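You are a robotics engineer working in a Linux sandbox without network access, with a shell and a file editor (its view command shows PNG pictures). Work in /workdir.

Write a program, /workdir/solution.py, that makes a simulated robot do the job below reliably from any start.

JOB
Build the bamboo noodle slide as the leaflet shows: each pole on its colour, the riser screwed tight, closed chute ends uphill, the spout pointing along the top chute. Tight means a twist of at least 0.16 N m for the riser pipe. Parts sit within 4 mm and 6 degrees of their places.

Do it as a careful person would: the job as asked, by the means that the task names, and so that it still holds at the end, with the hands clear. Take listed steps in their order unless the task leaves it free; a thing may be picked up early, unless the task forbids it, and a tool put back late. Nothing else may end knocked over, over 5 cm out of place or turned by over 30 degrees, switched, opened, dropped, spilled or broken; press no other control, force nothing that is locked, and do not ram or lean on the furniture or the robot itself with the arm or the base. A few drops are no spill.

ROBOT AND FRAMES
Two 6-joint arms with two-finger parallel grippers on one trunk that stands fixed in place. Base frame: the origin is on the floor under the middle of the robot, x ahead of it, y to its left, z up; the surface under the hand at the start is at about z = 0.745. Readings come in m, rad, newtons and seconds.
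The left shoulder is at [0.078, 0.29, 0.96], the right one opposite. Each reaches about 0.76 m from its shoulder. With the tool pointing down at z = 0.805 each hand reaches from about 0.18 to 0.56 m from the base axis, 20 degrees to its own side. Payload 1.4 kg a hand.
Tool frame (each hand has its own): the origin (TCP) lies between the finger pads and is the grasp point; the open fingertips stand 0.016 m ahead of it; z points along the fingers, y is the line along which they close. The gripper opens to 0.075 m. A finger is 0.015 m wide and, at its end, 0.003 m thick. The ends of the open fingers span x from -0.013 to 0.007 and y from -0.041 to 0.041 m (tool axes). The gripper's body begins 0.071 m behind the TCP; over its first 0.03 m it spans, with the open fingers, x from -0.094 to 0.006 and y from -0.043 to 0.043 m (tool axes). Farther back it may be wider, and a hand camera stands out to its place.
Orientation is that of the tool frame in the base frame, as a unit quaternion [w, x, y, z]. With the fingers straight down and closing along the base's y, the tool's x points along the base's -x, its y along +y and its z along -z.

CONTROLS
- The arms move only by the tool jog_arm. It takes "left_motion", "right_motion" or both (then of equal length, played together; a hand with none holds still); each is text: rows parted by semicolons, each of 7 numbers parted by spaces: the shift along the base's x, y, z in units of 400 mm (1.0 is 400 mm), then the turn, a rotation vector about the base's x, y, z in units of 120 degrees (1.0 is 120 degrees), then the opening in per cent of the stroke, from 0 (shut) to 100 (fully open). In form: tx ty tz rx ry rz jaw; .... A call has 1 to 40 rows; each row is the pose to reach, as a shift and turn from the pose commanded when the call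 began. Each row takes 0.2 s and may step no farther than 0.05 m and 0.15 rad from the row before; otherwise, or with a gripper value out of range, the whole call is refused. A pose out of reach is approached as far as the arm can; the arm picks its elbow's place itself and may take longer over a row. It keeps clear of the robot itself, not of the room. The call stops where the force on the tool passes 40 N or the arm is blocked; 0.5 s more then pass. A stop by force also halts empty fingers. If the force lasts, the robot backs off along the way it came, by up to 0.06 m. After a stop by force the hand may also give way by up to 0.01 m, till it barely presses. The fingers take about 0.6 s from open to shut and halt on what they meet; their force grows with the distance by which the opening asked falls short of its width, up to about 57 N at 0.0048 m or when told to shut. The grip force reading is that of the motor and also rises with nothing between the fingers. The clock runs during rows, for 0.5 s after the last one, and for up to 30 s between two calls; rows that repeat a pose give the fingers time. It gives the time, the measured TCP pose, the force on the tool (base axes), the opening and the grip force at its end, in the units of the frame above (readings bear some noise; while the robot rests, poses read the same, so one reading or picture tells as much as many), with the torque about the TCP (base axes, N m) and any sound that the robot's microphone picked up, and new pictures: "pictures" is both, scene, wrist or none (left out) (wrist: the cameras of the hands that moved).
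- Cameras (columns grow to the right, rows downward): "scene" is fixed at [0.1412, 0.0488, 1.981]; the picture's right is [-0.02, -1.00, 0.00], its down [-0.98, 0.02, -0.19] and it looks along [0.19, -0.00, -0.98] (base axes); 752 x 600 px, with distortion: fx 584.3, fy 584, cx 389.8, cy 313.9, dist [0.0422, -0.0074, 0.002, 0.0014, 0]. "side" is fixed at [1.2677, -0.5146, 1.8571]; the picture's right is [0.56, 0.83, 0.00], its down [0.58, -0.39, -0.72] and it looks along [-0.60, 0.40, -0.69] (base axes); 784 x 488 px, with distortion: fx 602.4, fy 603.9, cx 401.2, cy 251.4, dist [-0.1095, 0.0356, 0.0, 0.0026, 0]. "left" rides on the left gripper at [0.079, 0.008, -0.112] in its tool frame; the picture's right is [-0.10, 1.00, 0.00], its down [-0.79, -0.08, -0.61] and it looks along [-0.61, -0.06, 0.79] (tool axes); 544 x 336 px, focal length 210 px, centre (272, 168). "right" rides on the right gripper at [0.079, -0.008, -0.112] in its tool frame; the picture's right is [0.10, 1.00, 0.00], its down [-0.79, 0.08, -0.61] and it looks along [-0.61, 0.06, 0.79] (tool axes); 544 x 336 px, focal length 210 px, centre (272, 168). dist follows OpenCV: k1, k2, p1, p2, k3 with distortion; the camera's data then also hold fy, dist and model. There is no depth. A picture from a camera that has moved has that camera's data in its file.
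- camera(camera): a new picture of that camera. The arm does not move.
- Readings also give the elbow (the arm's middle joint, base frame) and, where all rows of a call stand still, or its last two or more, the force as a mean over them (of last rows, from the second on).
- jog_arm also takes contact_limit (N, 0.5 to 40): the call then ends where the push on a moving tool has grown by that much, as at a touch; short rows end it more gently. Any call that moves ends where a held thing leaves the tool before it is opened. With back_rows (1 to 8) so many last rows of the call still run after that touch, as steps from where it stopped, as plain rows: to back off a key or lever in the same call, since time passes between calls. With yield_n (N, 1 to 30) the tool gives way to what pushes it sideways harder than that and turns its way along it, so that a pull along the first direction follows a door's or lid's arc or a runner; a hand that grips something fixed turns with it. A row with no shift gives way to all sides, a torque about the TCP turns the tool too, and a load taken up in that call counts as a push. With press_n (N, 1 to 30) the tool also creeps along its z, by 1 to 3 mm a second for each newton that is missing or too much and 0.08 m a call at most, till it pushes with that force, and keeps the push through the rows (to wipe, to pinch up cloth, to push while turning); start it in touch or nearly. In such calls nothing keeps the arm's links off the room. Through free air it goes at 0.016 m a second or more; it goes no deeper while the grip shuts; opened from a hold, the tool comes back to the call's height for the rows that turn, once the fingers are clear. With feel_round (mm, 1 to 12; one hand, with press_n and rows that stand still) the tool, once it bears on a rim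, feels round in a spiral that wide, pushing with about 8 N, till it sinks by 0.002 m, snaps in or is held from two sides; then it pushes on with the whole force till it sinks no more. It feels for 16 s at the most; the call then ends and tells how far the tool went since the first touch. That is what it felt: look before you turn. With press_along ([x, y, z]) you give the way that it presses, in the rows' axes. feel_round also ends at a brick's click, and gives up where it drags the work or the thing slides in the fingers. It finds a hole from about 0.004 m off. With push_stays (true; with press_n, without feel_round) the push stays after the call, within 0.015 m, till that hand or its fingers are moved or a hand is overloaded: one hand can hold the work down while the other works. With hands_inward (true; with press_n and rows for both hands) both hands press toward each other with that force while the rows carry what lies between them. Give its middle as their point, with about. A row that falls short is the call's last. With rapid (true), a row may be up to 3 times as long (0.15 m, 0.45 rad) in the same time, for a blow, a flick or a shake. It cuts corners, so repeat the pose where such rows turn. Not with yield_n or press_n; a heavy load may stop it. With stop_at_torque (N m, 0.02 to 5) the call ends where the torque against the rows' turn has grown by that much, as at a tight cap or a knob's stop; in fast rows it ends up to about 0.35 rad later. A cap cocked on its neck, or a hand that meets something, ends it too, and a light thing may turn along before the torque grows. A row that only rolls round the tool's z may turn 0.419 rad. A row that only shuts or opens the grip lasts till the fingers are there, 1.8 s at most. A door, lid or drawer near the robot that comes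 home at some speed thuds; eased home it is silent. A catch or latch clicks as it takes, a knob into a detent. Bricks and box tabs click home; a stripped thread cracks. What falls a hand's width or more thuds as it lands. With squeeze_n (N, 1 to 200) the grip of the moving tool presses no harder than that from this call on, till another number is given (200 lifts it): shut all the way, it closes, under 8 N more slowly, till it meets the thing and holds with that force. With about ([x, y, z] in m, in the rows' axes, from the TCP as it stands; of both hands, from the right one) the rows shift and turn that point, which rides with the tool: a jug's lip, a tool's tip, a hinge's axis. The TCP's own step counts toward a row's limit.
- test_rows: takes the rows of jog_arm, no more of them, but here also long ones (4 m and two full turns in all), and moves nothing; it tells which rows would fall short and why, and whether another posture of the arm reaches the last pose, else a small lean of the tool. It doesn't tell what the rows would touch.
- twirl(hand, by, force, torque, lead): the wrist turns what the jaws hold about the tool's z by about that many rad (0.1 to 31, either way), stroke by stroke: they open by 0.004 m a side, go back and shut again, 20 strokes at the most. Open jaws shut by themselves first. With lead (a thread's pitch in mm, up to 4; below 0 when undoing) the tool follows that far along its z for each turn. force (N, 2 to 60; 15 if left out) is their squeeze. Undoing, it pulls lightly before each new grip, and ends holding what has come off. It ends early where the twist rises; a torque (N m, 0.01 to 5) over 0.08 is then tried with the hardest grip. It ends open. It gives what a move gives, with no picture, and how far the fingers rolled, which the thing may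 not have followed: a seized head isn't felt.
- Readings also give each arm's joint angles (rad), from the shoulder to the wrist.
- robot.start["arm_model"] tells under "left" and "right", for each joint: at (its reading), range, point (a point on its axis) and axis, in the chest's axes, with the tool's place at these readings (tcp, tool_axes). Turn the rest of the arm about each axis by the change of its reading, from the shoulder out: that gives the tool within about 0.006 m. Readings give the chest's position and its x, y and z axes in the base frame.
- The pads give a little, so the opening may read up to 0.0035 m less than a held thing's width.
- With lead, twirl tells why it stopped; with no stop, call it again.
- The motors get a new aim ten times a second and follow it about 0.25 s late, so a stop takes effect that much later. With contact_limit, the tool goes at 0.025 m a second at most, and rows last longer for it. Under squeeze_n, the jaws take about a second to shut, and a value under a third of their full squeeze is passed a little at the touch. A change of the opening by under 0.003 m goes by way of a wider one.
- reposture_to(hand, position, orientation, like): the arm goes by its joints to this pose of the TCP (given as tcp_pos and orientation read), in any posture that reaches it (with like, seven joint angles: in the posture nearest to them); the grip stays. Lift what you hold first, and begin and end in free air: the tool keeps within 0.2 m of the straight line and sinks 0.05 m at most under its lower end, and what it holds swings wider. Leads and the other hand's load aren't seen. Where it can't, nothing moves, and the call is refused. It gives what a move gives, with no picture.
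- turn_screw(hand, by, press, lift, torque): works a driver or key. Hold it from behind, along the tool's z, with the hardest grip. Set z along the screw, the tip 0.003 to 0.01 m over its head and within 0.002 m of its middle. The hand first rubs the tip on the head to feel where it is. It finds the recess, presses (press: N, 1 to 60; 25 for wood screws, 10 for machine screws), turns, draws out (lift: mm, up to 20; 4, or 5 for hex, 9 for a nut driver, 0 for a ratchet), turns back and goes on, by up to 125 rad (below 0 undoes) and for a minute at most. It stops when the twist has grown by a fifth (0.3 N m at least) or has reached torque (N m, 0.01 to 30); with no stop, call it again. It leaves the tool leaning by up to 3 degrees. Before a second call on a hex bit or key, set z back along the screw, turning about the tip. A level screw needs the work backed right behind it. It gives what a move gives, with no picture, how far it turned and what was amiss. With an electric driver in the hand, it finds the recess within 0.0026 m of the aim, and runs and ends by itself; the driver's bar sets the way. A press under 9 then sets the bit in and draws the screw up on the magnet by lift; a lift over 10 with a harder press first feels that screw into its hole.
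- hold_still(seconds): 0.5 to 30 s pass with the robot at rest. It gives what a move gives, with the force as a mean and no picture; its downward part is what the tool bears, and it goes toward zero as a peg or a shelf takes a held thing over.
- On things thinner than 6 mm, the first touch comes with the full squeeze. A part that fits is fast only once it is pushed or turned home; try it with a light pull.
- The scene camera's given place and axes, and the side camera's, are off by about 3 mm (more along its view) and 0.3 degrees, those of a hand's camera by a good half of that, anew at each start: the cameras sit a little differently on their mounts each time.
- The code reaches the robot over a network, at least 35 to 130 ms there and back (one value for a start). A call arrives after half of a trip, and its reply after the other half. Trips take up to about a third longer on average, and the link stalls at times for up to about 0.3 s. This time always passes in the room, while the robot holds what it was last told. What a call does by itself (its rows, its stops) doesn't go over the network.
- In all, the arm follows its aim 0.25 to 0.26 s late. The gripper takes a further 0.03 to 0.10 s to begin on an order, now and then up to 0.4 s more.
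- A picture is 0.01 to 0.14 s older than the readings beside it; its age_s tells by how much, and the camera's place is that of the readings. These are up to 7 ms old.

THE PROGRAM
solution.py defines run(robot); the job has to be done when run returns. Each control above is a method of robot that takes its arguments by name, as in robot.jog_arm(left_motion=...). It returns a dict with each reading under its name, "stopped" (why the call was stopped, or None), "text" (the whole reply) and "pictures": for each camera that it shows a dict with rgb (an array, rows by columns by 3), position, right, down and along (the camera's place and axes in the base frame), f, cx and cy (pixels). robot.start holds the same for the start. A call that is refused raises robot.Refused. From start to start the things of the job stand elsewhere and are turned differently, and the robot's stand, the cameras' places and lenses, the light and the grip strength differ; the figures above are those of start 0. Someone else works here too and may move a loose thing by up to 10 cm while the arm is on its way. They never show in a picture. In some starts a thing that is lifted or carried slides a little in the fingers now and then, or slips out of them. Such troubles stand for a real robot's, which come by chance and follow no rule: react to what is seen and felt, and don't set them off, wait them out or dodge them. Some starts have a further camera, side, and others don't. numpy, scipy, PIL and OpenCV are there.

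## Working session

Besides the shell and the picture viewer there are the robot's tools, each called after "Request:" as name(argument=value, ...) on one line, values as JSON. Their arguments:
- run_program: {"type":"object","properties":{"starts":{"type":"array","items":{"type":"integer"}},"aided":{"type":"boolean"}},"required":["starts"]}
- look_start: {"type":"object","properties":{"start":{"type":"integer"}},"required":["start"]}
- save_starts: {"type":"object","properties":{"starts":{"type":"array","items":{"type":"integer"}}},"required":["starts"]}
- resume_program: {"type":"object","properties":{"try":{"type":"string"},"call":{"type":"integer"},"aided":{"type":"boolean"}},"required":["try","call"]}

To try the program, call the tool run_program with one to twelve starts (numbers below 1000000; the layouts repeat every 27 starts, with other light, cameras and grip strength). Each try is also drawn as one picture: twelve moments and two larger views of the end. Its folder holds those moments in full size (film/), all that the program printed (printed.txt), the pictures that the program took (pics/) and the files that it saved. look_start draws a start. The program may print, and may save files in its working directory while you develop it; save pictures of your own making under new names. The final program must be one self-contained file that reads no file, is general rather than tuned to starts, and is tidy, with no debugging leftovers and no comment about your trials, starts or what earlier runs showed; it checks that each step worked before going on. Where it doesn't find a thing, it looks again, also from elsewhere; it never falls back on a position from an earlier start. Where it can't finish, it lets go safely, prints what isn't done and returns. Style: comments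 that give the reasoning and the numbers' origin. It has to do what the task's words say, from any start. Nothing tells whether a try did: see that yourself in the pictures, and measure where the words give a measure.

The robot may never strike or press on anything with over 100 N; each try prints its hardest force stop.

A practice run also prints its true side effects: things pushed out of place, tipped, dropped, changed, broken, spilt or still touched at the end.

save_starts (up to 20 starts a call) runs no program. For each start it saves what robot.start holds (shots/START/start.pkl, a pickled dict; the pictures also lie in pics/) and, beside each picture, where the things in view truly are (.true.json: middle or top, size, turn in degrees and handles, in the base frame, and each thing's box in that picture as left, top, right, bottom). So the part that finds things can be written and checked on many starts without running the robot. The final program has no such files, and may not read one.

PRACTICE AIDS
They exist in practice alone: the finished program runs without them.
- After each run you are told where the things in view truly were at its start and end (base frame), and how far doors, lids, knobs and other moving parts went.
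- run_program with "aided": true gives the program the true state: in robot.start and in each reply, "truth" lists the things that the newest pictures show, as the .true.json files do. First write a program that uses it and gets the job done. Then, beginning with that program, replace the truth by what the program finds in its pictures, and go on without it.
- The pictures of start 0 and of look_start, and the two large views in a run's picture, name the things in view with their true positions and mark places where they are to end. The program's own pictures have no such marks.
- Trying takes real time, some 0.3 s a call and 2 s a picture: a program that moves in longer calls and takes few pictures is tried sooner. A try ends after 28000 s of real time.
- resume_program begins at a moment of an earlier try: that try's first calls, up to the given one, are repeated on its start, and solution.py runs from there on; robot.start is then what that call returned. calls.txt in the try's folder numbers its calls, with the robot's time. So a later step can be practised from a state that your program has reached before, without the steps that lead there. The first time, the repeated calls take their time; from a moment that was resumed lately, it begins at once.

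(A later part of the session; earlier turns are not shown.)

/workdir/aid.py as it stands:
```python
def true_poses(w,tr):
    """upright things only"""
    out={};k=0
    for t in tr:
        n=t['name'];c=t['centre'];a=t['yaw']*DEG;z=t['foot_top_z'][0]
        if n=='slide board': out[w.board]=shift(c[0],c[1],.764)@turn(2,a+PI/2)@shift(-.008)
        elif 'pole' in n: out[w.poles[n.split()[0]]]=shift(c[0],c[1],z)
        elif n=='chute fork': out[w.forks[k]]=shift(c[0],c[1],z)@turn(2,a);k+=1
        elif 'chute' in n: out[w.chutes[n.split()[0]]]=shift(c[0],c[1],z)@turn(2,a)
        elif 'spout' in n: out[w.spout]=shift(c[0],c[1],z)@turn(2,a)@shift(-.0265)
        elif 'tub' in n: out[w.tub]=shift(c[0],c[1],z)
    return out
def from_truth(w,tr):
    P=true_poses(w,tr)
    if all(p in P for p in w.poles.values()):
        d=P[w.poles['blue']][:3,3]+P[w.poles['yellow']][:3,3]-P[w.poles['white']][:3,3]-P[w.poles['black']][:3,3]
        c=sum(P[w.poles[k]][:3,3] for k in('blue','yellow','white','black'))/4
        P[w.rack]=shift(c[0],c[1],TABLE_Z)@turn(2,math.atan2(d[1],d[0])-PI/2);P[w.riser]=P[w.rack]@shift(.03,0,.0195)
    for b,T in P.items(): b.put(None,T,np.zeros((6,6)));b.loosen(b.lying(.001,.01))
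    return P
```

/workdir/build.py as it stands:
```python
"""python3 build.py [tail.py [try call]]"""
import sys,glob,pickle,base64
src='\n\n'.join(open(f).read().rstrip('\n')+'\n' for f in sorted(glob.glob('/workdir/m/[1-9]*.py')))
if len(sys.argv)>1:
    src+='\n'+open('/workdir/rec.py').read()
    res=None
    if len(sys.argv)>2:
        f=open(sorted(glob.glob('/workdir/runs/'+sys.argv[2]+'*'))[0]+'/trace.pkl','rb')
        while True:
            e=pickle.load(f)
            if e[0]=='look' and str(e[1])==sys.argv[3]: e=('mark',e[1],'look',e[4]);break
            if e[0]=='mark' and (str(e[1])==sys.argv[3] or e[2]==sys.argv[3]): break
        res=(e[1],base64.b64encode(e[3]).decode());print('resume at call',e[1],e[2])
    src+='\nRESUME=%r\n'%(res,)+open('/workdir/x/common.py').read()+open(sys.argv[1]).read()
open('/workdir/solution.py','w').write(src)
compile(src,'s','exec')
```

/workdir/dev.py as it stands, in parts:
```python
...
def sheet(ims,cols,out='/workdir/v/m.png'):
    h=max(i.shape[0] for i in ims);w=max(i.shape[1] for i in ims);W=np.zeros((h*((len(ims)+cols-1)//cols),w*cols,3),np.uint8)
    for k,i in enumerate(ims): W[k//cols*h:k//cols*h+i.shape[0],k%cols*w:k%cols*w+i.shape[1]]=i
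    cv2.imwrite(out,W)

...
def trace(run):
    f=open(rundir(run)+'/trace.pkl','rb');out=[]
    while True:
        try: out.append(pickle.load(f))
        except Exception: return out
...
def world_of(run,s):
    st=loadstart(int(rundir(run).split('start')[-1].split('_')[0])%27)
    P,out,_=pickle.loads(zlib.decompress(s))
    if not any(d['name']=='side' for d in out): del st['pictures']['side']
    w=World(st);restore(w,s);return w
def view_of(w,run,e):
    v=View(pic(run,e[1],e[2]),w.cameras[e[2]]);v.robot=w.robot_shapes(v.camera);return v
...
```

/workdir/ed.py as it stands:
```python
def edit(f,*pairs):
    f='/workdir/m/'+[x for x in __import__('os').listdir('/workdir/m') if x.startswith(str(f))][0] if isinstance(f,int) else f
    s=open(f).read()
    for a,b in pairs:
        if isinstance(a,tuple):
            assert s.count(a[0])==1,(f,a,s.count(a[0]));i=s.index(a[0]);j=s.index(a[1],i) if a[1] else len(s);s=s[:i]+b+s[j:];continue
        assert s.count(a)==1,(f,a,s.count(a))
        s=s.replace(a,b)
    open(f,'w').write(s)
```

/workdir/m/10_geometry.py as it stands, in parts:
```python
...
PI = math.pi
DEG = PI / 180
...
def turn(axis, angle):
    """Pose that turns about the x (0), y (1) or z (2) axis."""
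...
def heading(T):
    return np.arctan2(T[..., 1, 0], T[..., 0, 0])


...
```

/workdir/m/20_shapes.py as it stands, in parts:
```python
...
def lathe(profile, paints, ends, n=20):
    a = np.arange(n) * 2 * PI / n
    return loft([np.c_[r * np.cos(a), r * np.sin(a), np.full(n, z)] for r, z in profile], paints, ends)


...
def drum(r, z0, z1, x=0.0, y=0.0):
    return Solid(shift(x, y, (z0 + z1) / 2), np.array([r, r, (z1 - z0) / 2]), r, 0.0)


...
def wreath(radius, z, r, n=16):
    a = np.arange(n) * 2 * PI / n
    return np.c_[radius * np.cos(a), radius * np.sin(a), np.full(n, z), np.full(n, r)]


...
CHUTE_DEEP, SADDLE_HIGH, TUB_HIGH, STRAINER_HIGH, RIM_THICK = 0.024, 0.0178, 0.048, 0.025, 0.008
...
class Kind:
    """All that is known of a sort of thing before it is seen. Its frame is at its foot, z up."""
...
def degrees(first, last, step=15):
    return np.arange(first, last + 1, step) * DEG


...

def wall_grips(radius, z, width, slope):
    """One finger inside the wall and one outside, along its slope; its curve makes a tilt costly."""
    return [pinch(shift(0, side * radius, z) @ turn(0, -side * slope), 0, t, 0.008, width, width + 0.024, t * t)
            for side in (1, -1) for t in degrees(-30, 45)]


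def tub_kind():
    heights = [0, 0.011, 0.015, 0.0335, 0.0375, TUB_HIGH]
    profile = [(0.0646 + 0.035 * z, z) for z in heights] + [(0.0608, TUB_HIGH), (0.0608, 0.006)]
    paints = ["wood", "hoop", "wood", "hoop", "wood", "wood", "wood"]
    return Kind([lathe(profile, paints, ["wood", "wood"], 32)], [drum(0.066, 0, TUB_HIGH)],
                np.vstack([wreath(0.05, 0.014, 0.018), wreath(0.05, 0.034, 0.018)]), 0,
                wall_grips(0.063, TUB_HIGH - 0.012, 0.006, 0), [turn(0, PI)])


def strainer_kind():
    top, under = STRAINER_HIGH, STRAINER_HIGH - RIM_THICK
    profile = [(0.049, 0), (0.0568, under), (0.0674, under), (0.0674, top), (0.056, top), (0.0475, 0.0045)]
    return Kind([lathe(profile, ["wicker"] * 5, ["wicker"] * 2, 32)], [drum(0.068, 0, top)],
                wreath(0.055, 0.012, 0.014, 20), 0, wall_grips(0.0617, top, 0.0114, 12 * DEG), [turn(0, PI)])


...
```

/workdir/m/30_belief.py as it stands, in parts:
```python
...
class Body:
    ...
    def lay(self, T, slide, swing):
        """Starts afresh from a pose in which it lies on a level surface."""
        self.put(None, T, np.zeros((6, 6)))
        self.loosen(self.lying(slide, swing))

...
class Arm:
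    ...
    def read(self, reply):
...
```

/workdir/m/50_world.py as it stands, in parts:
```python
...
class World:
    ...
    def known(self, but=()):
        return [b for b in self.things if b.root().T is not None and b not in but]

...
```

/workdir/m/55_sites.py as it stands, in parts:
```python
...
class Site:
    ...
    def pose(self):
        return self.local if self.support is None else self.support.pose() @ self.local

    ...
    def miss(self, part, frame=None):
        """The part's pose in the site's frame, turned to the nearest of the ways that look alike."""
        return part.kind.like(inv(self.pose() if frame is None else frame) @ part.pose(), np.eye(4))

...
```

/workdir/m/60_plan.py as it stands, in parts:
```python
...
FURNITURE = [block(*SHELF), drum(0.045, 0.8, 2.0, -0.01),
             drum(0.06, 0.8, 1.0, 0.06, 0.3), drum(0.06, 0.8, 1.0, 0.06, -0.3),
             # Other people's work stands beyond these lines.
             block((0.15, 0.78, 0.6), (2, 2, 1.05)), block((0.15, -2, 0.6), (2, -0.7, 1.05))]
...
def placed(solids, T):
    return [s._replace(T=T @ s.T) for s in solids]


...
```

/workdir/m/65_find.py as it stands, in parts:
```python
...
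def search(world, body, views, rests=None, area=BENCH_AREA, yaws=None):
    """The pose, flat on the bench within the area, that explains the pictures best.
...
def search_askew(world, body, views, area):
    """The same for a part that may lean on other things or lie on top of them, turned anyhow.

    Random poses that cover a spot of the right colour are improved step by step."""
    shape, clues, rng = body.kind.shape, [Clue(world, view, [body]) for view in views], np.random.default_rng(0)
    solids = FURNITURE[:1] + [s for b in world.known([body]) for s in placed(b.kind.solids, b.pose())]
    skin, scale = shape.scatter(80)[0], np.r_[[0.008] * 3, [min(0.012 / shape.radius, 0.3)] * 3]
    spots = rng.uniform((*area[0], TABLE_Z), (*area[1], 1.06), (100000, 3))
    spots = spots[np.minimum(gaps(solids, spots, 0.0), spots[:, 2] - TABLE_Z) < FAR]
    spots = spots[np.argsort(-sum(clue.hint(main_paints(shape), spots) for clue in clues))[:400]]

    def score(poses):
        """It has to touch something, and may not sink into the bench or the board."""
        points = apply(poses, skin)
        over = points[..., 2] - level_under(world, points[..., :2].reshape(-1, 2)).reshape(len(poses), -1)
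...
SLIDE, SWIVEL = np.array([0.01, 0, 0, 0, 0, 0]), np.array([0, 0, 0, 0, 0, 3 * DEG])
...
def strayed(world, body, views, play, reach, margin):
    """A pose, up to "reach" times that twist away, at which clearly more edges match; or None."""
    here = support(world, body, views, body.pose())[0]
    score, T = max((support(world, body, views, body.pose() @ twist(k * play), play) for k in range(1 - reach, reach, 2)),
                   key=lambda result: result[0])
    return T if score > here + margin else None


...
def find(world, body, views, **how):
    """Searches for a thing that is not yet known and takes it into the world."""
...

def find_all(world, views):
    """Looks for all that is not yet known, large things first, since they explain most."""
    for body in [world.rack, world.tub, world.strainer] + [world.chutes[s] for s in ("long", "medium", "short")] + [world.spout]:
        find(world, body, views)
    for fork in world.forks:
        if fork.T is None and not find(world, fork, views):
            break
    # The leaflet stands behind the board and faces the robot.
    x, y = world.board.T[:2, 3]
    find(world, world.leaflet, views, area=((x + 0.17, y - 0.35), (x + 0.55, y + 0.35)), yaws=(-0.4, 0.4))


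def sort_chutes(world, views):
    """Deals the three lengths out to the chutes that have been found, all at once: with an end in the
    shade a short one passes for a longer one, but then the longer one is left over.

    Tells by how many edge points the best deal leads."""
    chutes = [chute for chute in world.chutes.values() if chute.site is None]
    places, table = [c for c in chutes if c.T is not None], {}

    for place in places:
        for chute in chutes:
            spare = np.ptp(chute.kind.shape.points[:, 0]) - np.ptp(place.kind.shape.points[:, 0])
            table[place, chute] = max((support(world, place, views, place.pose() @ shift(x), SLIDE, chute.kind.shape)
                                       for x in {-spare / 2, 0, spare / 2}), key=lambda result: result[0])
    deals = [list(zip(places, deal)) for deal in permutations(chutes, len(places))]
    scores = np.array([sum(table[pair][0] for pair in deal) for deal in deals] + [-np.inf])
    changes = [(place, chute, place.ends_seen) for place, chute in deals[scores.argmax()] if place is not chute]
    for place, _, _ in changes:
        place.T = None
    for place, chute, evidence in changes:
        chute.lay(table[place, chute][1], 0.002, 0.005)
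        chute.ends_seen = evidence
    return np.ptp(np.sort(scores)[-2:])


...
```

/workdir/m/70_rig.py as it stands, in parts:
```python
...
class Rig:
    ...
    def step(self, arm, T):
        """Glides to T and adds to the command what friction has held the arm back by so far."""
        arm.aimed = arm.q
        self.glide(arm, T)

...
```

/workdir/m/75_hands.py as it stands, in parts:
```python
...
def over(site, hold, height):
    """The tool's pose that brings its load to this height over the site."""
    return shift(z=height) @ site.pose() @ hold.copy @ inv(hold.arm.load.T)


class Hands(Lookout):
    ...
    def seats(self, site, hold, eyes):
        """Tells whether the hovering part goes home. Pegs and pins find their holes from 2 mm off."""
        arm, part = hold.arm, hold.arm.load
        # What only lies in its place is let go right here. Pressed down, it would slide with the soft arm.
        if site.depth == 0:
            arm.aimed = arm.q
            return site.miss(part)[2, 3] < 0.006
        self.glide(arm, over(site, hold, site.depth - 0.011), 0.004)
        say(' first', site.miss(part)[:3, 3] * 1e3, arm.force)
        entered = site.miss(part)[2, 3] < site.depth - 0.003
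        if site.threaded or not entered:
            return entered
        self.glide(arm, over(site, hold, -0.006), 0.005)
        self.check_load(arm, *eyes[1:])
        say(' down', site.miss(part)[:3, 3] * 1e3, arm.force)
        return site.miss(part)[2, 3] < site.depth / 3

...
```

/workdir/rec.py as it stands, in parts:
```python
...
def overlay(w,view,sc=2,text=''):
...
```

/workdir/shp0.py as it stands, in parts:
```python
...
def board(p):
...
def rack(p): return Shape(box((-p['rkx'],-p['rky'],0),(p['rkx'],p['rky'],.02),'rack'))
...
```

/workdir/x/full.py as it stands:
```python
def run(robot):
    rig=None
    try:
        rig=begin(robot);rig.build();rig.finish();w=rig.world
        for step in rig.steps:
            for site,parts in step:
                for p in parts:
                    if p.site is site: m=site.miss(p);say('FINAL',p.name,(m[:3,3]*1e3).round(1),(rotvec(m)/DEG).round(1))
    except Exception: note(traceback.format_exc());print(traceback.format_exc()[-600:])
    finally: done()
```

View /workdir/v/m.png

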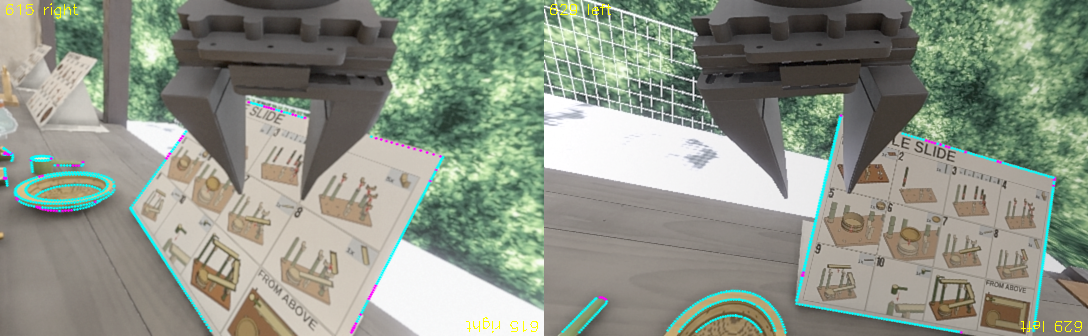

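```bash
cd /workdir; cat > e.py <<'E'
exec(open('ed.py').read())
edit(20,('''def wall_grips(radius, z, width, slope):
    """One finger inside the wall and one outside, along its slope; its curve makes a tilt costly."""''','''def wall_grips(radius, z, width, slope, tilts):
    """One finger inside the wall and one outside, along its slope; its curve makes a tilt costly."""'''),
("for side in (1, -1) for t in degrees(-30, 45)]\n\n\ndef tub_kind","for side in (1, -1) for t in tilts]\n\n\ndef tub_kind"),
('''    return Kind([lathe(profile, paints, ["wood", "wood"], 32)], [drum(0.066, 0, TUB_HIGH)],
                np.vstack([wreath(0.05, 0.014, 0.018), wreath(0.05, 0.034, 0.018)]), 0,
                wall_grips(0.063, TUB_HIGH - 0.012, 0.006, 0), [turn(0, PI)])''',
'''    # Tilted back by more than 15 degrees, the inner finger's broad back would land on the rim.
    grips = wall_grips(0.063, TUB_HIGH - 0.012, 0.006, 0, degrees(-15, 45))
    return Kind([lathe(profile, paints, ["wood", "wood"], 32)], [drum(0.066, 0, TUB_HIGH)],
                np.vstack([wreath(0.05, 0.014, 0.018), wreath(0.05, 0.034, 0.018)]), 0, grips, [turn(0, PI)])'''),
('''    return Kind([lathe(profile, ["wicker"] * 5, ["wicker"] * 2, 32)], [drum(0.068, 0, top)],
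                wreath(0.055, 0.012, 0.014, 20), 0, wall_grips(0.0617, top, 0.0114, 12 * DEG), [turn(0, PI)])''',
'''    grips = wall_grips(0.0617, top, 0.0114, 12 * DEG, degrees(-30, 45))
    return Kind([lathe(profile, ["wicker"] * 5, ["wicker"] * 2, 32)], [drum(0.068, 0, top)],
                wreath(0.055, 0.012, 0.014, 20), 0, grips, [turn(0, PI)])'''))
edit(65,('''    solids = FURNITURE[:1] + [s for b in world.known([body]) for s in placed(b.kind.solids, b.pose())]
''','''    # The leaflet is too steep to lie on; what looks like a part there is a drawing.
    solids = FURNITURE[:1] + [s for b in world.known([body, world.leaflet]) for s in placed(b.kind.solids, b.pose())]
'''),
(('''    for body in [world.rack, world.tub, world.strainer] + [world.chutes''','''def sort_chutes'''),
'''    for body in [world.rack, world.tub, world.strainer] + [world.chutes[s] for s in ("long", "medium", "short")]:
        find(world, body, views)
    # The leaflet stands behind the board and faces the robot.
    x, y = world.board.T[:2, 3]
    find(world, world.leaflet, views, area=((x + 0.17, y - 0.35), (x + 0.55, y + 0.35)), yaws=(-0.4, 0.4))
    find(world, world.spout, views)
    for fork in world.forks:
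        if fork.T is None and not find(world, fork, views):
            break


'''))
E
python3 e.py
cat > e8.py <<'E'
exec(open('dev.py').read())
say=lambda *a:None
for run in sys.argv[1:]:
    run=run.split('/')[-1];tr=trace(run);L=[e for e in tr if e[0]=='look'];first=[e for e in L[:2] if e[2] in('scene','side') and e[1]<=L[0][1]+1]
    w=world_of(run,first[-1][4]);vs=[view_of(w,run,e) for e in first]
    if w.tub.T is not None: print(run,'skip');continue
    t=time.time();find_all(w,vs)
    r=world_of(run,[e for e in tr if e[0]=='mark' and e[2]=='cycle'][0][3]);out=[]
    for b in [w.leaflet,w.spout]+w.forks:
        if b.T is None: out.append('no '+b.name);continue
        d=min([math.dist(b.T[:3,3],c.pose()[:3,3]) for c in r.known() if c.name==b.name]+[9])
        if d>.012: out.append('%s off %.0f at %s'%(b.name,d*1e3,b.T[:2,3]))
    print(run,len(vs),'%.0fs'%(time.time()-t),out,flush=True)
E
cat v/d1.txt v/d2.txt | tail -22; pgrep -f dry.py
```

```text
10 47s cpu, 384 calls 1070 s sim 306 pics, 19 transfers left: [] []
0 53s cpu, 371 calls 1030 s sim 299 pics, 20 transfers left: [] []
2 41s cpu, 410 calls 1103 s sim 320 pics, 20 transfers left: [] []
4 51s cpu, 386 calls 1043 s sim 306 pics, 21 transfers left: [] []
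6 48s cpu, 412 calls 1112 s sim 320 pics, 22 transfers left: [] []
1 51s cpu, 437 calls 1150 s sim 334 pics, 21 transfers left: [] []
3 60s cpu, 386 calls 1042 s sim 306 pics, 21 transfers left: [] []
5 58s cpu, 410 calls 1088 s sim 320 pics, 20 transfers left: [] []
7 49s cpu, 373 calls 1007 s sim 299 pics, 20 transfers left: [] []
9 38s cpu, 399 calls 1071 s sim 313 pics, 20 transfers left: [] []
11906
11908
```

```bash
cd /workdir; cat > e7.py <<'E'
import re,glob
dep={'riser':12,'pole':26,'fork':13,'spout':14}
from collections import Counter
C=Counter()
for f in sorted(glob.glob('runs/02[2-4]*/log.txt')):
    part=None;last=None
    for l in open(f):
        m=re.search(r'\] load (.*?) \[',l)
        if m: part=m.group(1).split()[-1]
        if '  step' in l: last=l.split('step')[1].strip()
        if ' first ' in l and part in dep:
            v=[float(x) for x in re.findall(r'-?\d+\.?\d*(?:e-?\d+)?',l.split('first')[1])]
            ok=v[2]<dep[part]-3;C[part,ok]+=1
            if not ok: print(f[5:17],l.split()[0],part,last,'->',[round(x,1) for x in v])
print(C)
E
python3 e7.py
```

```text
022_start35/ [238 pole [ 1.0356  1.0617 29.8572] -> [3.5, 4.3, 25.9, 3.0, 3.4, 2.6]
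022_start39/ [101 riser [-0.2563  0.0399 16.993 ] -> [2.5, 6.0, 12.7, 0.3, 2.6, 0.1]
022_start39/ [321 pole [ 0.1393 -0.5121 26.7343] -> [2.8, 2.5, 24.2, -0.8, -0.3, 4.7]
022_start39/ [370 pole [-0.7797 -0.4607 25.8399] -> [8.8, 7.3, 26.5, -1.6, -0.3, 3.3]
022_start42/ [308 pole [-0.2168  0.5143 26.9503] -> [7.2, 2.6, 25.2, 0.7, -0.8, 4.8]
022_start44/ [328 pole [ 0.8911  0.8734 28.2202] -> [4.0, 3.1, 25.6, -1.2, -0.8, 5.0]
022_start44/ [378 pole [-0.9763 -0.6307 26.8449] -> [8.6, 5.7, 26.1, -0.6, -0.6, 4.0]
023_start28/ [417 pole [ 0.5929  0.5058 28.5009] -> [6.2, 5.5, 25.7, -0.5, -1.2, 4.3]
023_start46/ [143 riser [ 0.7702  1.4109 15.0745] -> [4.8, 5.2, 12.3, 1.7, 3.7, 1.2]
023_start46/ [521 fork [-0.1693 -0.165  14.1987] -> [-3.3, 3.0, 13.2, 1.2, 2.3, 3.1]
023_start47/ [792 spout [ 0.2026 -0.3589 16.339 ] -> [0.4, 1.1, 12.6, -1.2, 0.7, 4.0]
023_start47/ [803 spout [-0.364   0.2161 19.1297] -> [0.0, 1.7, 14.0, -0.5, 0.1, 2.3]
023_start47/ [812 spout [-0.0439  0.7213 16.686 ] -> [-0.7, 1.3, 13.0, -2.1, 0.3, 4.6]
023_start47/ [822 spout [ 0.2859 -0.7195 15.6121] -> [-0.2, 0.7, 12.1, -0.5, 1.1, 3.8]
023_start47/ [831 spout [ 0.5928 -0.2106 15.7604] -> [-0.2, 0.9, 12.4, -3.7, 0.1, 4.8]
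023_start47/ [848 spout [ 0.6738 -0.2028 17.2827] -> [-0.2, 0.7, 12.3, -1.9, 0.0, 3.9]
023_start49/ [104 riser [ 0.1106  0.1764 13.5723] -> [1.9, 2.2, 9.0, 1.8, 3.4, 0.7]
023_start50/ [327 pole [-0.6107  0.2653 26.8513] -> [6.6, 6.5, 25.7, 0.6, 0.8, 3.8]
024_start57/ [100 riser [-0.1163 -0.7872 13.8429] -> [3.0, 4.0, 13.3, 1.1, 1.3, 0.8]
024_start57/ [109 riser [-0.7587  0.0936 16.0123] -> [1.6, 2.9, 13.9, -0.1, 1.3, 1.1]
024_start57/ [118 riser [-0.9129 -0.1947 17.341 ] -> [1.3, 2.6, 13.7, -1.2, -1.4, 0.4]
024_start57/ [127 riser [-0.8162 -0.1611 12.9247] -> [1.5, 3.0, 10.2, 0.2, 0.6, 1.5]
024_start57/ [138 riser [-0.3005  0.8605 14.797 ] -> [3.2, 5.6, 13.2, 0.7, 0.7, 0.6]
024_start57/ [147 riser [-0.4282  0.179  18.1088] -> [0.8, 1.5, 11.4, -0.2, 0.4, -1.0]
024_start57/ [164 riser [-0.2244  0.0578 13.1353] -> [1.4, 3.5, 11.7, 0.5, 0.9, 1.6]
024_start57/ [175 riser [-0.6206 -1.078  14.3419] -> [1.9, 2.6, 11.6, -0.3, 1.6, 0.8]
024_start57/ [324 pole [-0.221   0.0719 31.1736] -> [3.0, 5.2, 25.9, 1.6, 2.7, 1.8]
024_start57/ [442 pole [ 0.0862  0.5237 26.3354] -> [4.1, 3.7, 24.7, -2.7, -2.5, 5.1]
024_start60/ [316 pole [-0.6609 -0.24   27.2468] -> [4.9, 3.9, 24.3, -2.6, -1.1, 5.6]
024_start63/ [107 riser [ 0.5778 -0.6858 15.8119] -> [9.9, 0.1, 11.5, -1.2, 0.0, 2.0]
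024_start63/ [252 pole [ 0.1564  0.5922 30.6456] -> [1.9, 3.5, 26.1, 4.3, 4.4, 3.8]
024_start67/ [102 riser [-1.1681 -1.5854 14.1776] -> [1.0, 0.1, 9.0, 0.6, 2.5, 0.8]
024_start67/ [921 spout [ 0.3784  0.5766 14.502 ] -> [0.4, 1.1, 12.9, -2.7, -0.2, 5.1]
Counter({('fork', True): 124, ('pole', True): 121, ('riser', True): 24, ('spout', True): 23, ('riser', False): 13, ('pole', False): 12, ('spout', False): 7, ('fork', False): 1})
```

```bash
cd /workdir; cat > e.py <<'E'
exec(open('ed.py').read())
edit(75,('''        entered = site.miss(part)[2, 3] < site.depth - 0.003
        if site.threaded''','''        for spare in (True, True, False):
            entered = site.miss(part)[2, 3] < site.depth - 0.003
            # Where friction holds back one joint of several, the part drifts aside and touches nothing.
            if entered or not spare or arm.force[2] > 2.5:
                break
            self.step(arm, over(site, hold, site.depth - 0.005))
            say(' again', site.miss(part)[:3, 3] * 1e3, arm.force)
        if site.threaded'''))
E
python3 e.py; sleep 420; cat v/d1.txt v/d2.txt | cut -c1-150; pgrep -f dry.py
```

```text
10 47s cpu, 384 calls 1070 s sim 306 pics, 19 transfers left: [] []
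0 53s cpu, 371 calls 1030 s sim 299 pics, 20 transfers left: [] []
2 41s cpu, 410 calls 1103 s sim 320 pics, 20 transfers left: [] []
4 51s cpu, 386 calls 1043 s sim 306 pics, 21 transfers left: [] []
6 48s cpu, 412 calls 1112 s sim 320 pics, 22 transfers left: [] []
8 48s cpu, 373 calls 1016 s sim 299 pics, 20 transfers left: [] []
12 59s cpu, 386 calls 1049 s sim 306 pics, 21 transfers left: [] []
14 48s cpu, 385 calls 1061 s sim 306 pics, 20 transfers left: [] []
16 43s cpu, 387 calls 1038 s sim 306 pics, 20 transfers left: [] []
18 58s cpu, 388 calls 1045 s sim 306 pics, 20 transfers left: [] []
20 36s cpu, 358 calls 973 s sim 292 pics, 19 transfers left: [] []
22 47s cpu, 386 calls 1007 s sim 306 pics, 21 transfers left: [] []
24 30s cpu, 401 calls 1060 s sim 313 pics, 19 transfers left: [] []
26 57s cpu, 386 calls 1025 s sim 306 pics, 21 transfers left: [] []
1 51s cpu, 437 calls 1150 s sim 334 pics, 21 transfers left: [] []
3 60s cpu, 386 calls 1042 s sim 306 pics, 21 transfers left: [] []
5 58s cpu, 410 calls 1088 s sim 320 pics, 20 transfers left: [] []
7 49s cpu, 373 calls 1007 s sim 299 pics, 20 transfers left: [] []
9 38s cpu, 399 calls 1071 s sim 313 pics, 20 transfers left: [] []
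11 51s cpu, 373 calls 1002 s sim 299 pics, 20 transfers left: [] []
13 43s cpu, 410 calls 1097 s sim 320 pics, 20 transfers left: [] []
15 45s cpu, 373 calls 1000 s sim 299 pics, 20 transfers left: [] []
17 61s cpu, 412 calls 1089 s sim 320 pics, 23 transfers left: [] []
19 69s cpu, 425 calls 1114 s sim 327 pics, 24 transfers left: [] []
21 42s cpu, 373 calls 1001 s sim 299 pics, 20 transfers left: [] []
23 55s cpu, 384 calls 1053 s sim 306 pics, 21 transfers left: [] []
25 57s cpu, 399 calls 1066 s sim 313 pics, 22 transfers left: [] []
```

```bash
cd /workdir; cat > e.py <<'E'
exec(open('ed.py').read())
edit(75,(("        for spare in (True, True, False):","        if site.threaded"),
'''        for _ in range(2):
            # Where friction holds back one joint of several, the part drifts aside and touches nothing.
            if site.miss(part)[2, 3] > site.depth - 0.003 and arm.force[2] < 2.5:
                self.step(arm, over(site, hold, site.depth - 0.005))
                say(' again', site.miss(part)[:3, 3] * 1e3, arm.force)
        entered = site.miss(part)[2, 3] < site.depth - 0.003
'''))
E
python3 e.py; export OMP_NUM_THREADS=1; python3 e8.py runs/024_* runs/021_* > v/d1.txt 2>&1 & python3 e8.py runs/022_* runs/023_* > v/d2.txt 2>&1; wait; cat v/d1.txt v/d2.txt
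```

```text
024_start54 2 12s ['leaflet off 108 at [0.6397 0.2475]']
024_start56 2 11s []
024_start57 2 13s ['no fork']
024_start59 2 12s ['no fork']
024_start60 2 12s []
024_start63 2 15s []
024_start64 2 14s ['leaflet off 22 at [0.5858 0.1232]']
022_start31 2 12s ['no fork']
022_start35 2 12s []
022_start38 2 12s []
022_start39 2 17s []
022_start42 2 15s ['leaflet off 111 at [ 0.6673 -0.0182]']
022_start44 2 14s []
023_start28 2 12s []
023_start34 2 22s []
023_start46 2 12s []
023_start47 2 14s []
023_start49 2 14s ['leaflet off 57 at [ 0.6866 -0.0469]']
023_start50 2 10s []
023_start53 2 11s []
023_start58 2 11s ['leaflet off 13 at [ 0.6329 -0.0022]', 'no fork']
```

```bash
cd /workdir; cat > e9.py <<'E'
exec(open('dev.py').read())
say=lambda *a:None
ims=[]
for run in ('024_start54','022_start42','023_start49'):
    tr=trace(run);L=[e for e in tr if e[0]=='look'];first=[e for e in L[:2] if e[2] in('scene','side') and e[1]<=L[0][1]+1]
    w=world_of(run,first[-1][4]);vs=[view_of(w,run,e) for e in first]
    find_all(w,vs)
    r=world_of(run,[e for e in tr if e[0]=='mark' and e[2]=='cycle'][0][3]);r1=world_of(run,L[2][3])
    print(run,w.leaflet.T[:3,3],heading(w.leaflet.T),'| then first',r1.leaflet.T is not None and (r1.leaflet.T[:3,3],heading(r1.leaflet.T)),'| later',r.leaflet.T[:3,3],heading(r.leaflet.T),w.board.T[:2,3])
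    ims+=[overlay(w,vs[0],.7),overlay(r,vs[0],.7)]
sheet(ims,2)
E
python3 e9.py
```

```text
024_start54 [0.6397 0.2475 0.7448] -0.04551771560836552 | then first (array([0.6322, 0.1421, 0.7447]), -0.042914402689959) | later [0.6379 0.139  0.7457] -0.011068726207645653 [0.3273 0.1517]
022_start42 [ 0.6673 -0.0182  0.7452] -0.04086824899030511 | then first (array([ 0.6636, -0.1267,  0.7452]), -0.038554540905973086) | later [ 0.6604 -0.1287  0.7461] -0.04016815177089269 [ 0.3896 -0.0465]
023_start49 [ 0.6866 -0.0469  0.7483] -0.04517639050433583 | then first (array([ 0.6896, -0.1009,  0.7455]), -0.04676747230533171) | later [ 0.6822 -0.1033  0.7485] -0.049886544479023576 [0.38   0.0084]
```

View /workdir/v/m.png

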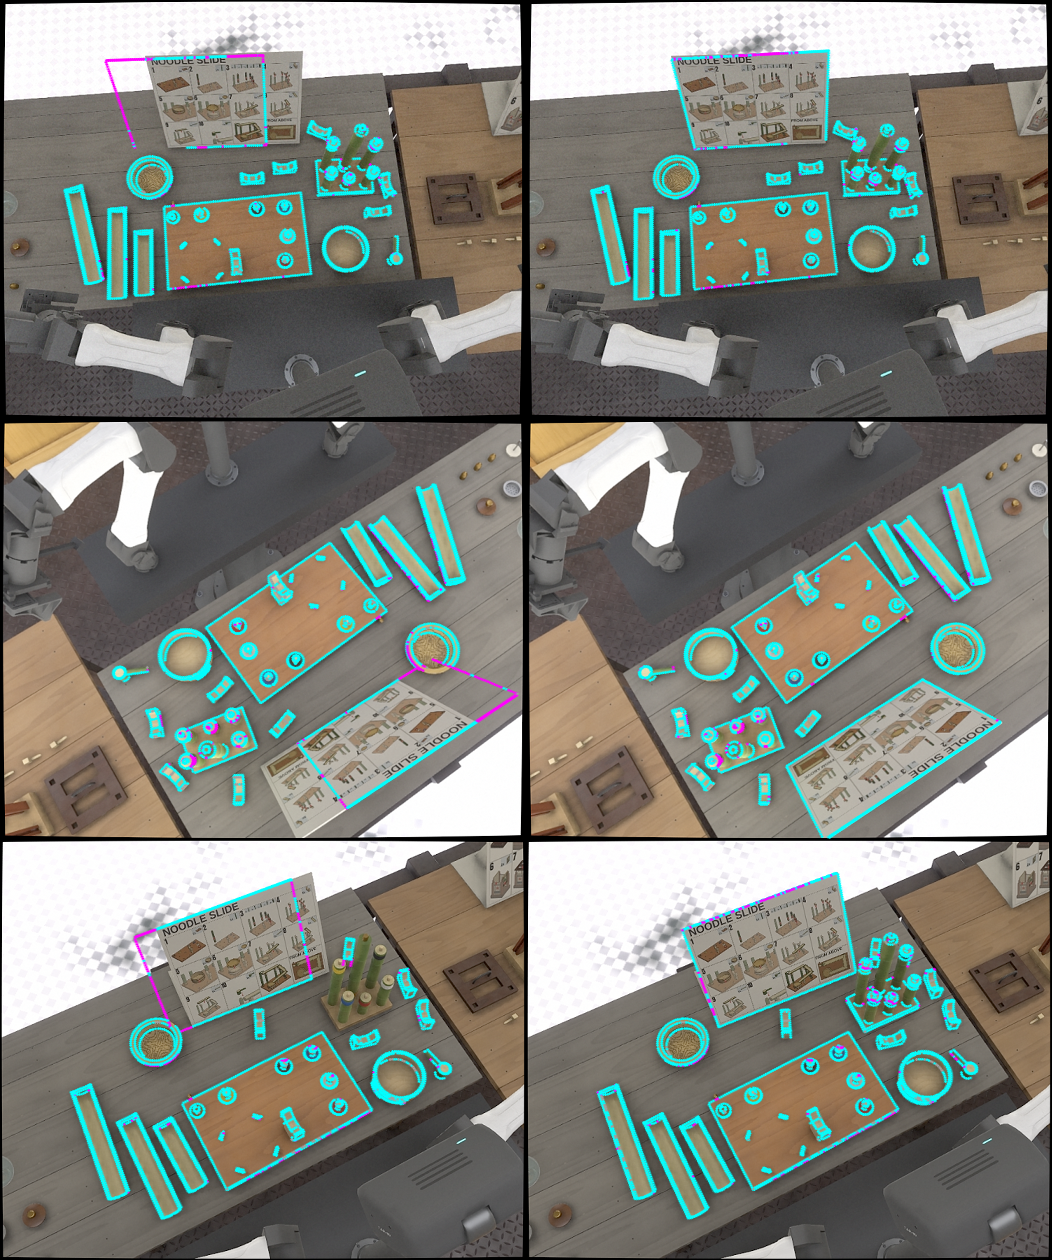

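```bash
cd /workdir; cat > e9.py <<'E'
exec(open('dev.py').read())
say=lambda *a:None
J=judge
def judge(world,shape,clues,T,c):
    r=J(world,shape,clues,T,c)
    if shape.radius>.2: print('   ',T[:2,3],'->',r.T[:2,3],np.round(r[1:],2))
    return r
for run in ('024_start54','022_start42','023_start49'):
    tr=trace(run);L=[e for e in tr if e[0]=='look'];first=[e for e in L[:2] if e[2] in('scene','side') and e[1]<=L[0][1]+1]
    print([e[1:3] for e in L[:5]])
    w=world_of(run,first[-1][4]);vs=[view_of(w,run,e) for e in first]
    find_all(w,vs);print(run,w.leaflet.T[:3,3],w.rack.T is not None)
    w.leaflet.T=None;find_all(w,vs);print(run,w.leaflet.T[:3,3],w.rack.T is not None)
E
python3 e9.py
```

```text
[(5, 'scene'), (6, 'side'), (7, 'scene'), (8, 'side'), (10, 'left')]
    [0.6067 0.1045] -> [0.618  0.1001] [0.08 0.32 0.32]
    [0.605  0.0748] -> [0.5926 0.1005] [0.09 0.29 0.35]
    [0.64   0.0597] -> [0.6307 0.0505] [0.16 0.27 0.47]
    [0.5786 0.1305] -> [0.5938 0.155 ] [0.1  0.3  0.36]
    [0.5608 0.0537] -> [0.5858 0.0499] [0.08 0.26 0.34]
    [0.5576 0.0061] -> [0.5751 0.0096] [0.05 0.24 0.28]
    [0.6383 0.2313] -> [0.639  0.2478] [0.25 0.29 0.57]
    [ 0.6404 -0.0438] -> [ 0.6407 -0.0763] [0.04 0.22 0.25]
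    [ 0.6555 -0.129 ] -> [ 0.6486 -0.1172] [0.05 0.2  0.29]
    [0.633  0.3229] -> [0.617  0.3479] [0.13 0.22 0.45]
    [ 0.5968 -0.1151] -> [ 0.6162 -0.123 ] [0.09 0.19 0.39]
    [0.639  0.2478] -> [0.6397 0.2475] [0.26 0.29 0.58]
    [0.6397 0.2475] -> [0.6399 0.2476] [0.26 0.29 0.58]
024_start54 [0.6397 0.2475 0.7448] True
    [0.6259 0.1512] -> [0.6315 0.1419] [0.4  0.32 0.7 ]
    [0.605  0.0802] -> [0.5888 0.0923] [0.09 0.3  0.34]
    [0.6401 0.0692] -> [0.6268 0.0341] [0.17 0.24 0.48]
    [0.622  0.2429] -> [0.6206 0.2473] [0.15 0.27 0.44]
    [ 0.6094 -0.1308] -> [ 0.6172 -0.1314] [0.08 0.16 0.37]
    [0.6315 0.1419] -> [0.6313 0.1422] [0.4  0.32 0.7 ]
    [0.6315 0.1419] -> [0.6313 0.1422] [0.4  0.32 0.7 ]
024_start54 [0.6315 0.1419 0.7445] True
[(5, 'scene'), (6, 'side'), (7, 'scene'), (8, 'side'), (11, 'left')]
    [ 0.6334 -0.0998] -> [ 0.633 -0.104] [0.14 0.34 0.41]
    [ 0.6713 -0.0431] -> [ 0.6611 -0.0433] [0.08 0.31 0.32]
    [ 0.6298 -0.1383] -> [ 0.6557 -0.1302] [0.16 0.27 0.46]
    [0.7271 0.0217] -> [0.7106 0.0403] [0.06 0.26 0.29]
    [ 0.6425 -0.177 ] -> [ 0.6364 -0.1503] [0.12 0.31 0.39]
    [ 0.7258 -0.0313] -> [ 0.7037 -0.0206] [0.17 0.2  0.51]
    [ 0.7271 -0.0377] -> [ 0.7139 -0.0209] [0.03 0.26 0.21]
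    [0.6596 0.0084] -> [ 0.6673 -0.0182] [0.29 0.28 0.62]
    [0.6754 0.0454] -> [0.6714 0.081 ] [0.23 0.17 0.62]
    [ 0.7098 -0.1315] -> [ 0.6866 -0.1548] [0.05 0.22 0.26]
    [ 0.6285 -0.2363] -> [ 0.6393 -0.2438] [0.09 0.16 0.4 ]
    [ 0.7061 -0.2058] -> [ 0.7112 -0.1802] [0.04 0.17 0.26]
    [ 0.7234 -0.1232] -> [ 0.7083 -0.1202] [0.03 0.25 0.21]
    [0.7649 0.0937] -> [0.7444 0.0682] [0.04 0.25 0.23]
    [ 0.7959 -0.0556] -> [ 0.7717 -0.0713] [0.09 0.14 0.41]
    [ 0.6373 -0.2663] -> [ 0.618 -0.285] [0.02 0.14 0.21]
    [ 0.6673 -0.0182] -> [ 0.6668 -0.0177] [0.29 0.28 0.62]
    [ 0.6673 -0.0182] -> [ 0.6668 -0.0177] [0.29 0.28 0.62]
022_start42 [ 0.6673 -0.0182  0.7452] True
    [ 0.6609 -0.0868] -> [ 0.6463 -0.1139] [0.15 0.33 0.43]
    [ 0.6327 -0.1017] -> [ 0.6377 -0.1005] [0.15 0.34 0.43]
    [ 0.6659 -0.0377] -> [ 0.6469 -0.0552] [0.09 0.31 0.33]
    [0.7271 0.0217] -> [0.7106 0.0403] [0.06 0.26 0.29]
    [ 0.7258 -0.0313] -> [ 0.7037 -0.0206] [0.17 0.2  0.51]
    [ 0.7271 -0.0377] -> [ 0.7139 -0.0209] [0.03 0.26 0.21]
    [ 0.5787 -0.1611] -> [ 0.5709 -0.1883] [0.05 0.19 0.3 ]
    [0.6596 0.0084] -> [ 0.6673 -0.0182] [0.29 0.28 0.62]
    [0.6754 0.0454] -> [0.6714 0.081 ] [0.23 0.17 0.62]
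    [ 0.7042 -0.1114] -> [ 0.664  -0.1297] [0.52 0.29 0.82]
022_start42 [ 0.664  -0.1297  0.7453] True
[(5, 'scene'), (6, 'side'), (7, 'scene'), (8, 'side'), (10, 'right')]
    [ 0.6591 -0.0648] -> [ 0.6622 -0.0749] [0.15 0.37 0.42]
    [ 0.6554 -0.1143] -> [ 0.6441 -0.1474] [0.1  0.35 0.34]
    [ 0.65   -0.1347] -> [ 0.6585 -0.1079] [0.29 0.36 0.57]
    [ 0.6151 -0.1106] -> [ 0.6532 -0.0965] [0.13 0.38 0.38]
    [ 0.6745 -0.0128] -> [ 0.6707 -0.0262] [0.15 0.35 0.42]
    [ 0.5663 -0.2762] -> [ 0.5751 -0.2799] [0.04 0.29 0.22]
    [ 0.5577 -0.2676] -> [ 0.5536 -0.2825] [0.08 0.29 0.31]
    [ 0.6461 -0.2577] -> [ 0.6554 -0.26  ] [0.04 0.21 0.25]
    [ 0.6644 -0.0359] -> [ 0.6737 -0.0271] [0.11 0.31 0.37]
    [ 0.7292 -0.0726] -> [ 0.6931 -0.0476] [0.31 0.31 0.62]
    [ 0.7409 -0.0836] -> [ 0.7293 -0.0841] [0.04 0.31 0.23]
    [ 0.7354 -0.1338] -> [ 0.6887 -0.123 ] [0.11 0.31 0.37]
    [ 0.7373 -0.0116] -> [ 0.704  -0.0067] [0.07 0.33 0.3 ]
    [ 0.5577 -0.3108] -> [ 0.5705 -0.2901] [0.08 0.28 0.32]
    [ 0.7661 -0.0879] -> [ 0.7691 -0.1192] [0.02 0.15 0.2 ]
    [ 0.6931 -0.0476] -> [ 0.6909 -0.0482] [0.32 0.31 0.63]
    [ 0.6909 -0.0482] -> [ 0.6866 -0.0469] [0.34 0.31 0.65]
023_start49 [ 0.6866 -0.0469  0.7483] False
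    [ 0.6787 -0.0893] -> [ 0.6897 -0.0996] [0.59 0.34 0.83]
    [ 0.6567 -0.1403] -> [ 0.6868 -0.1085] [0.42 0.35 0.7 ]
    [ 0.6133 -0.1298] -> [ 0.6506 -0.108 ] [0.17 0.37 0.43]
    [ 0.6134 -0.161 ] -> [ 0.6259 -0.1548] [0.07 0.33 0.29]
    [ 0.673  -0.0203] -> [ 0.6935 -0.0166] [0.28 0.31 0.59]
    [ 0.6644 -0.0359] -> [ 0.6737 -0.0271] [0.11 0.31 0.37]
023_start49 [ 0.6897 -0.0996  0.7461] False
```

```bash
cd /workdir; cat > e.py <<'E'
exec(open('ed.py').read())
edit(65,('''    # The leaflet stands behind the board and faces the robot.
    x, y = world.board.T[:2, 3]
    find(world, world.leaflet, views, area=((x + 0.17, y - 0.35), (x + 0.55, y + 0.35)), yaws=(-0.4, 0.4))
''','''    find_leaflet(world, views)
'''),
('''def find_all(world, views):''','''def find_leaflet(world, views):
    """It stands behind the board and faces the robot. Its printed lines pass for its sides, so it is
    tried at all places along its foot."""
    leaflet, (x, y) = world.leaflet, world.board.T[:2, 3]
    if find(world, leaflet, views, area=((x + 0.17, y - 0.35), (x + 0.55, y + 0.35)), yaws=(-0.4, 0.4)):
        T = strayed(world, leaflet, views, np.roll(SLIDE, 1), 23, 0)
        if T is not None:
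            leaflet.lay(T, 0.005, 0.02)


def find_all(world, views):'''))
E
python3 e.py; export OMP_NUM_THREADS=1; python3 e8.py runs/024_* runs/021_* runs/020_* > v/d1.txt 2>&1 & python3 e8.py runs/022_* runs/023_* > v/d2.txt 2>&1; wait; cat v/d1.txt v/d2.txt
```

```text
024_start54 2 12s []
024_start56 2 12s []
024_start57 2 13s ['no fork']
024_start59 2 12s ['no fork']
024_start60 2 11s []
024_start63 2 14s []
024_start64 2 14s ['leaflet off 22 at [0.5857 0.1222]']
022_start31 2 12s ['no fork']
022_start35 2 13s []
022_start38 2 12s []
022_start39 2 18s []
022_start42 2 14s []
022_start44 2 15s []
023_start28 2 13s []
023_start34 2 15s []
023_start46 2 13s []
023_start47 2 14s []
023_start49 2 14s []
023_start50 2 12s []
023_start53 2 13s []
023_start58 2 12s ['leaflet off 14 at [ 0.6328 -0.0052]', 'no fork']
```

```bash
cd /workdir; cp -r m m_bak9; export OMP_NUM_THREADS=1; python3 dry.py 10 14 | cut -c1-150 & python3 dry.py 6 3 | cut -c1-150; wait; python3 build.py x/full.py; df -h /workdir | tail -1
```

```text
10 50s cpu, 384 calls 1070 s sim 306 pics, 19 transfers left: [] []
14 56s cpu, 385 calls 1061 s sim 306 pics, 20 transfers left: [] []
6 53s cpu, 412 calls 1112 s sim 320 pics, 22 transfers left: [] []
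3 63s cpu, 386 calls 1042 s sim 306 pics, 21 transfers left: [] []
/dev/vda        252G   19G   63G  24% /
```

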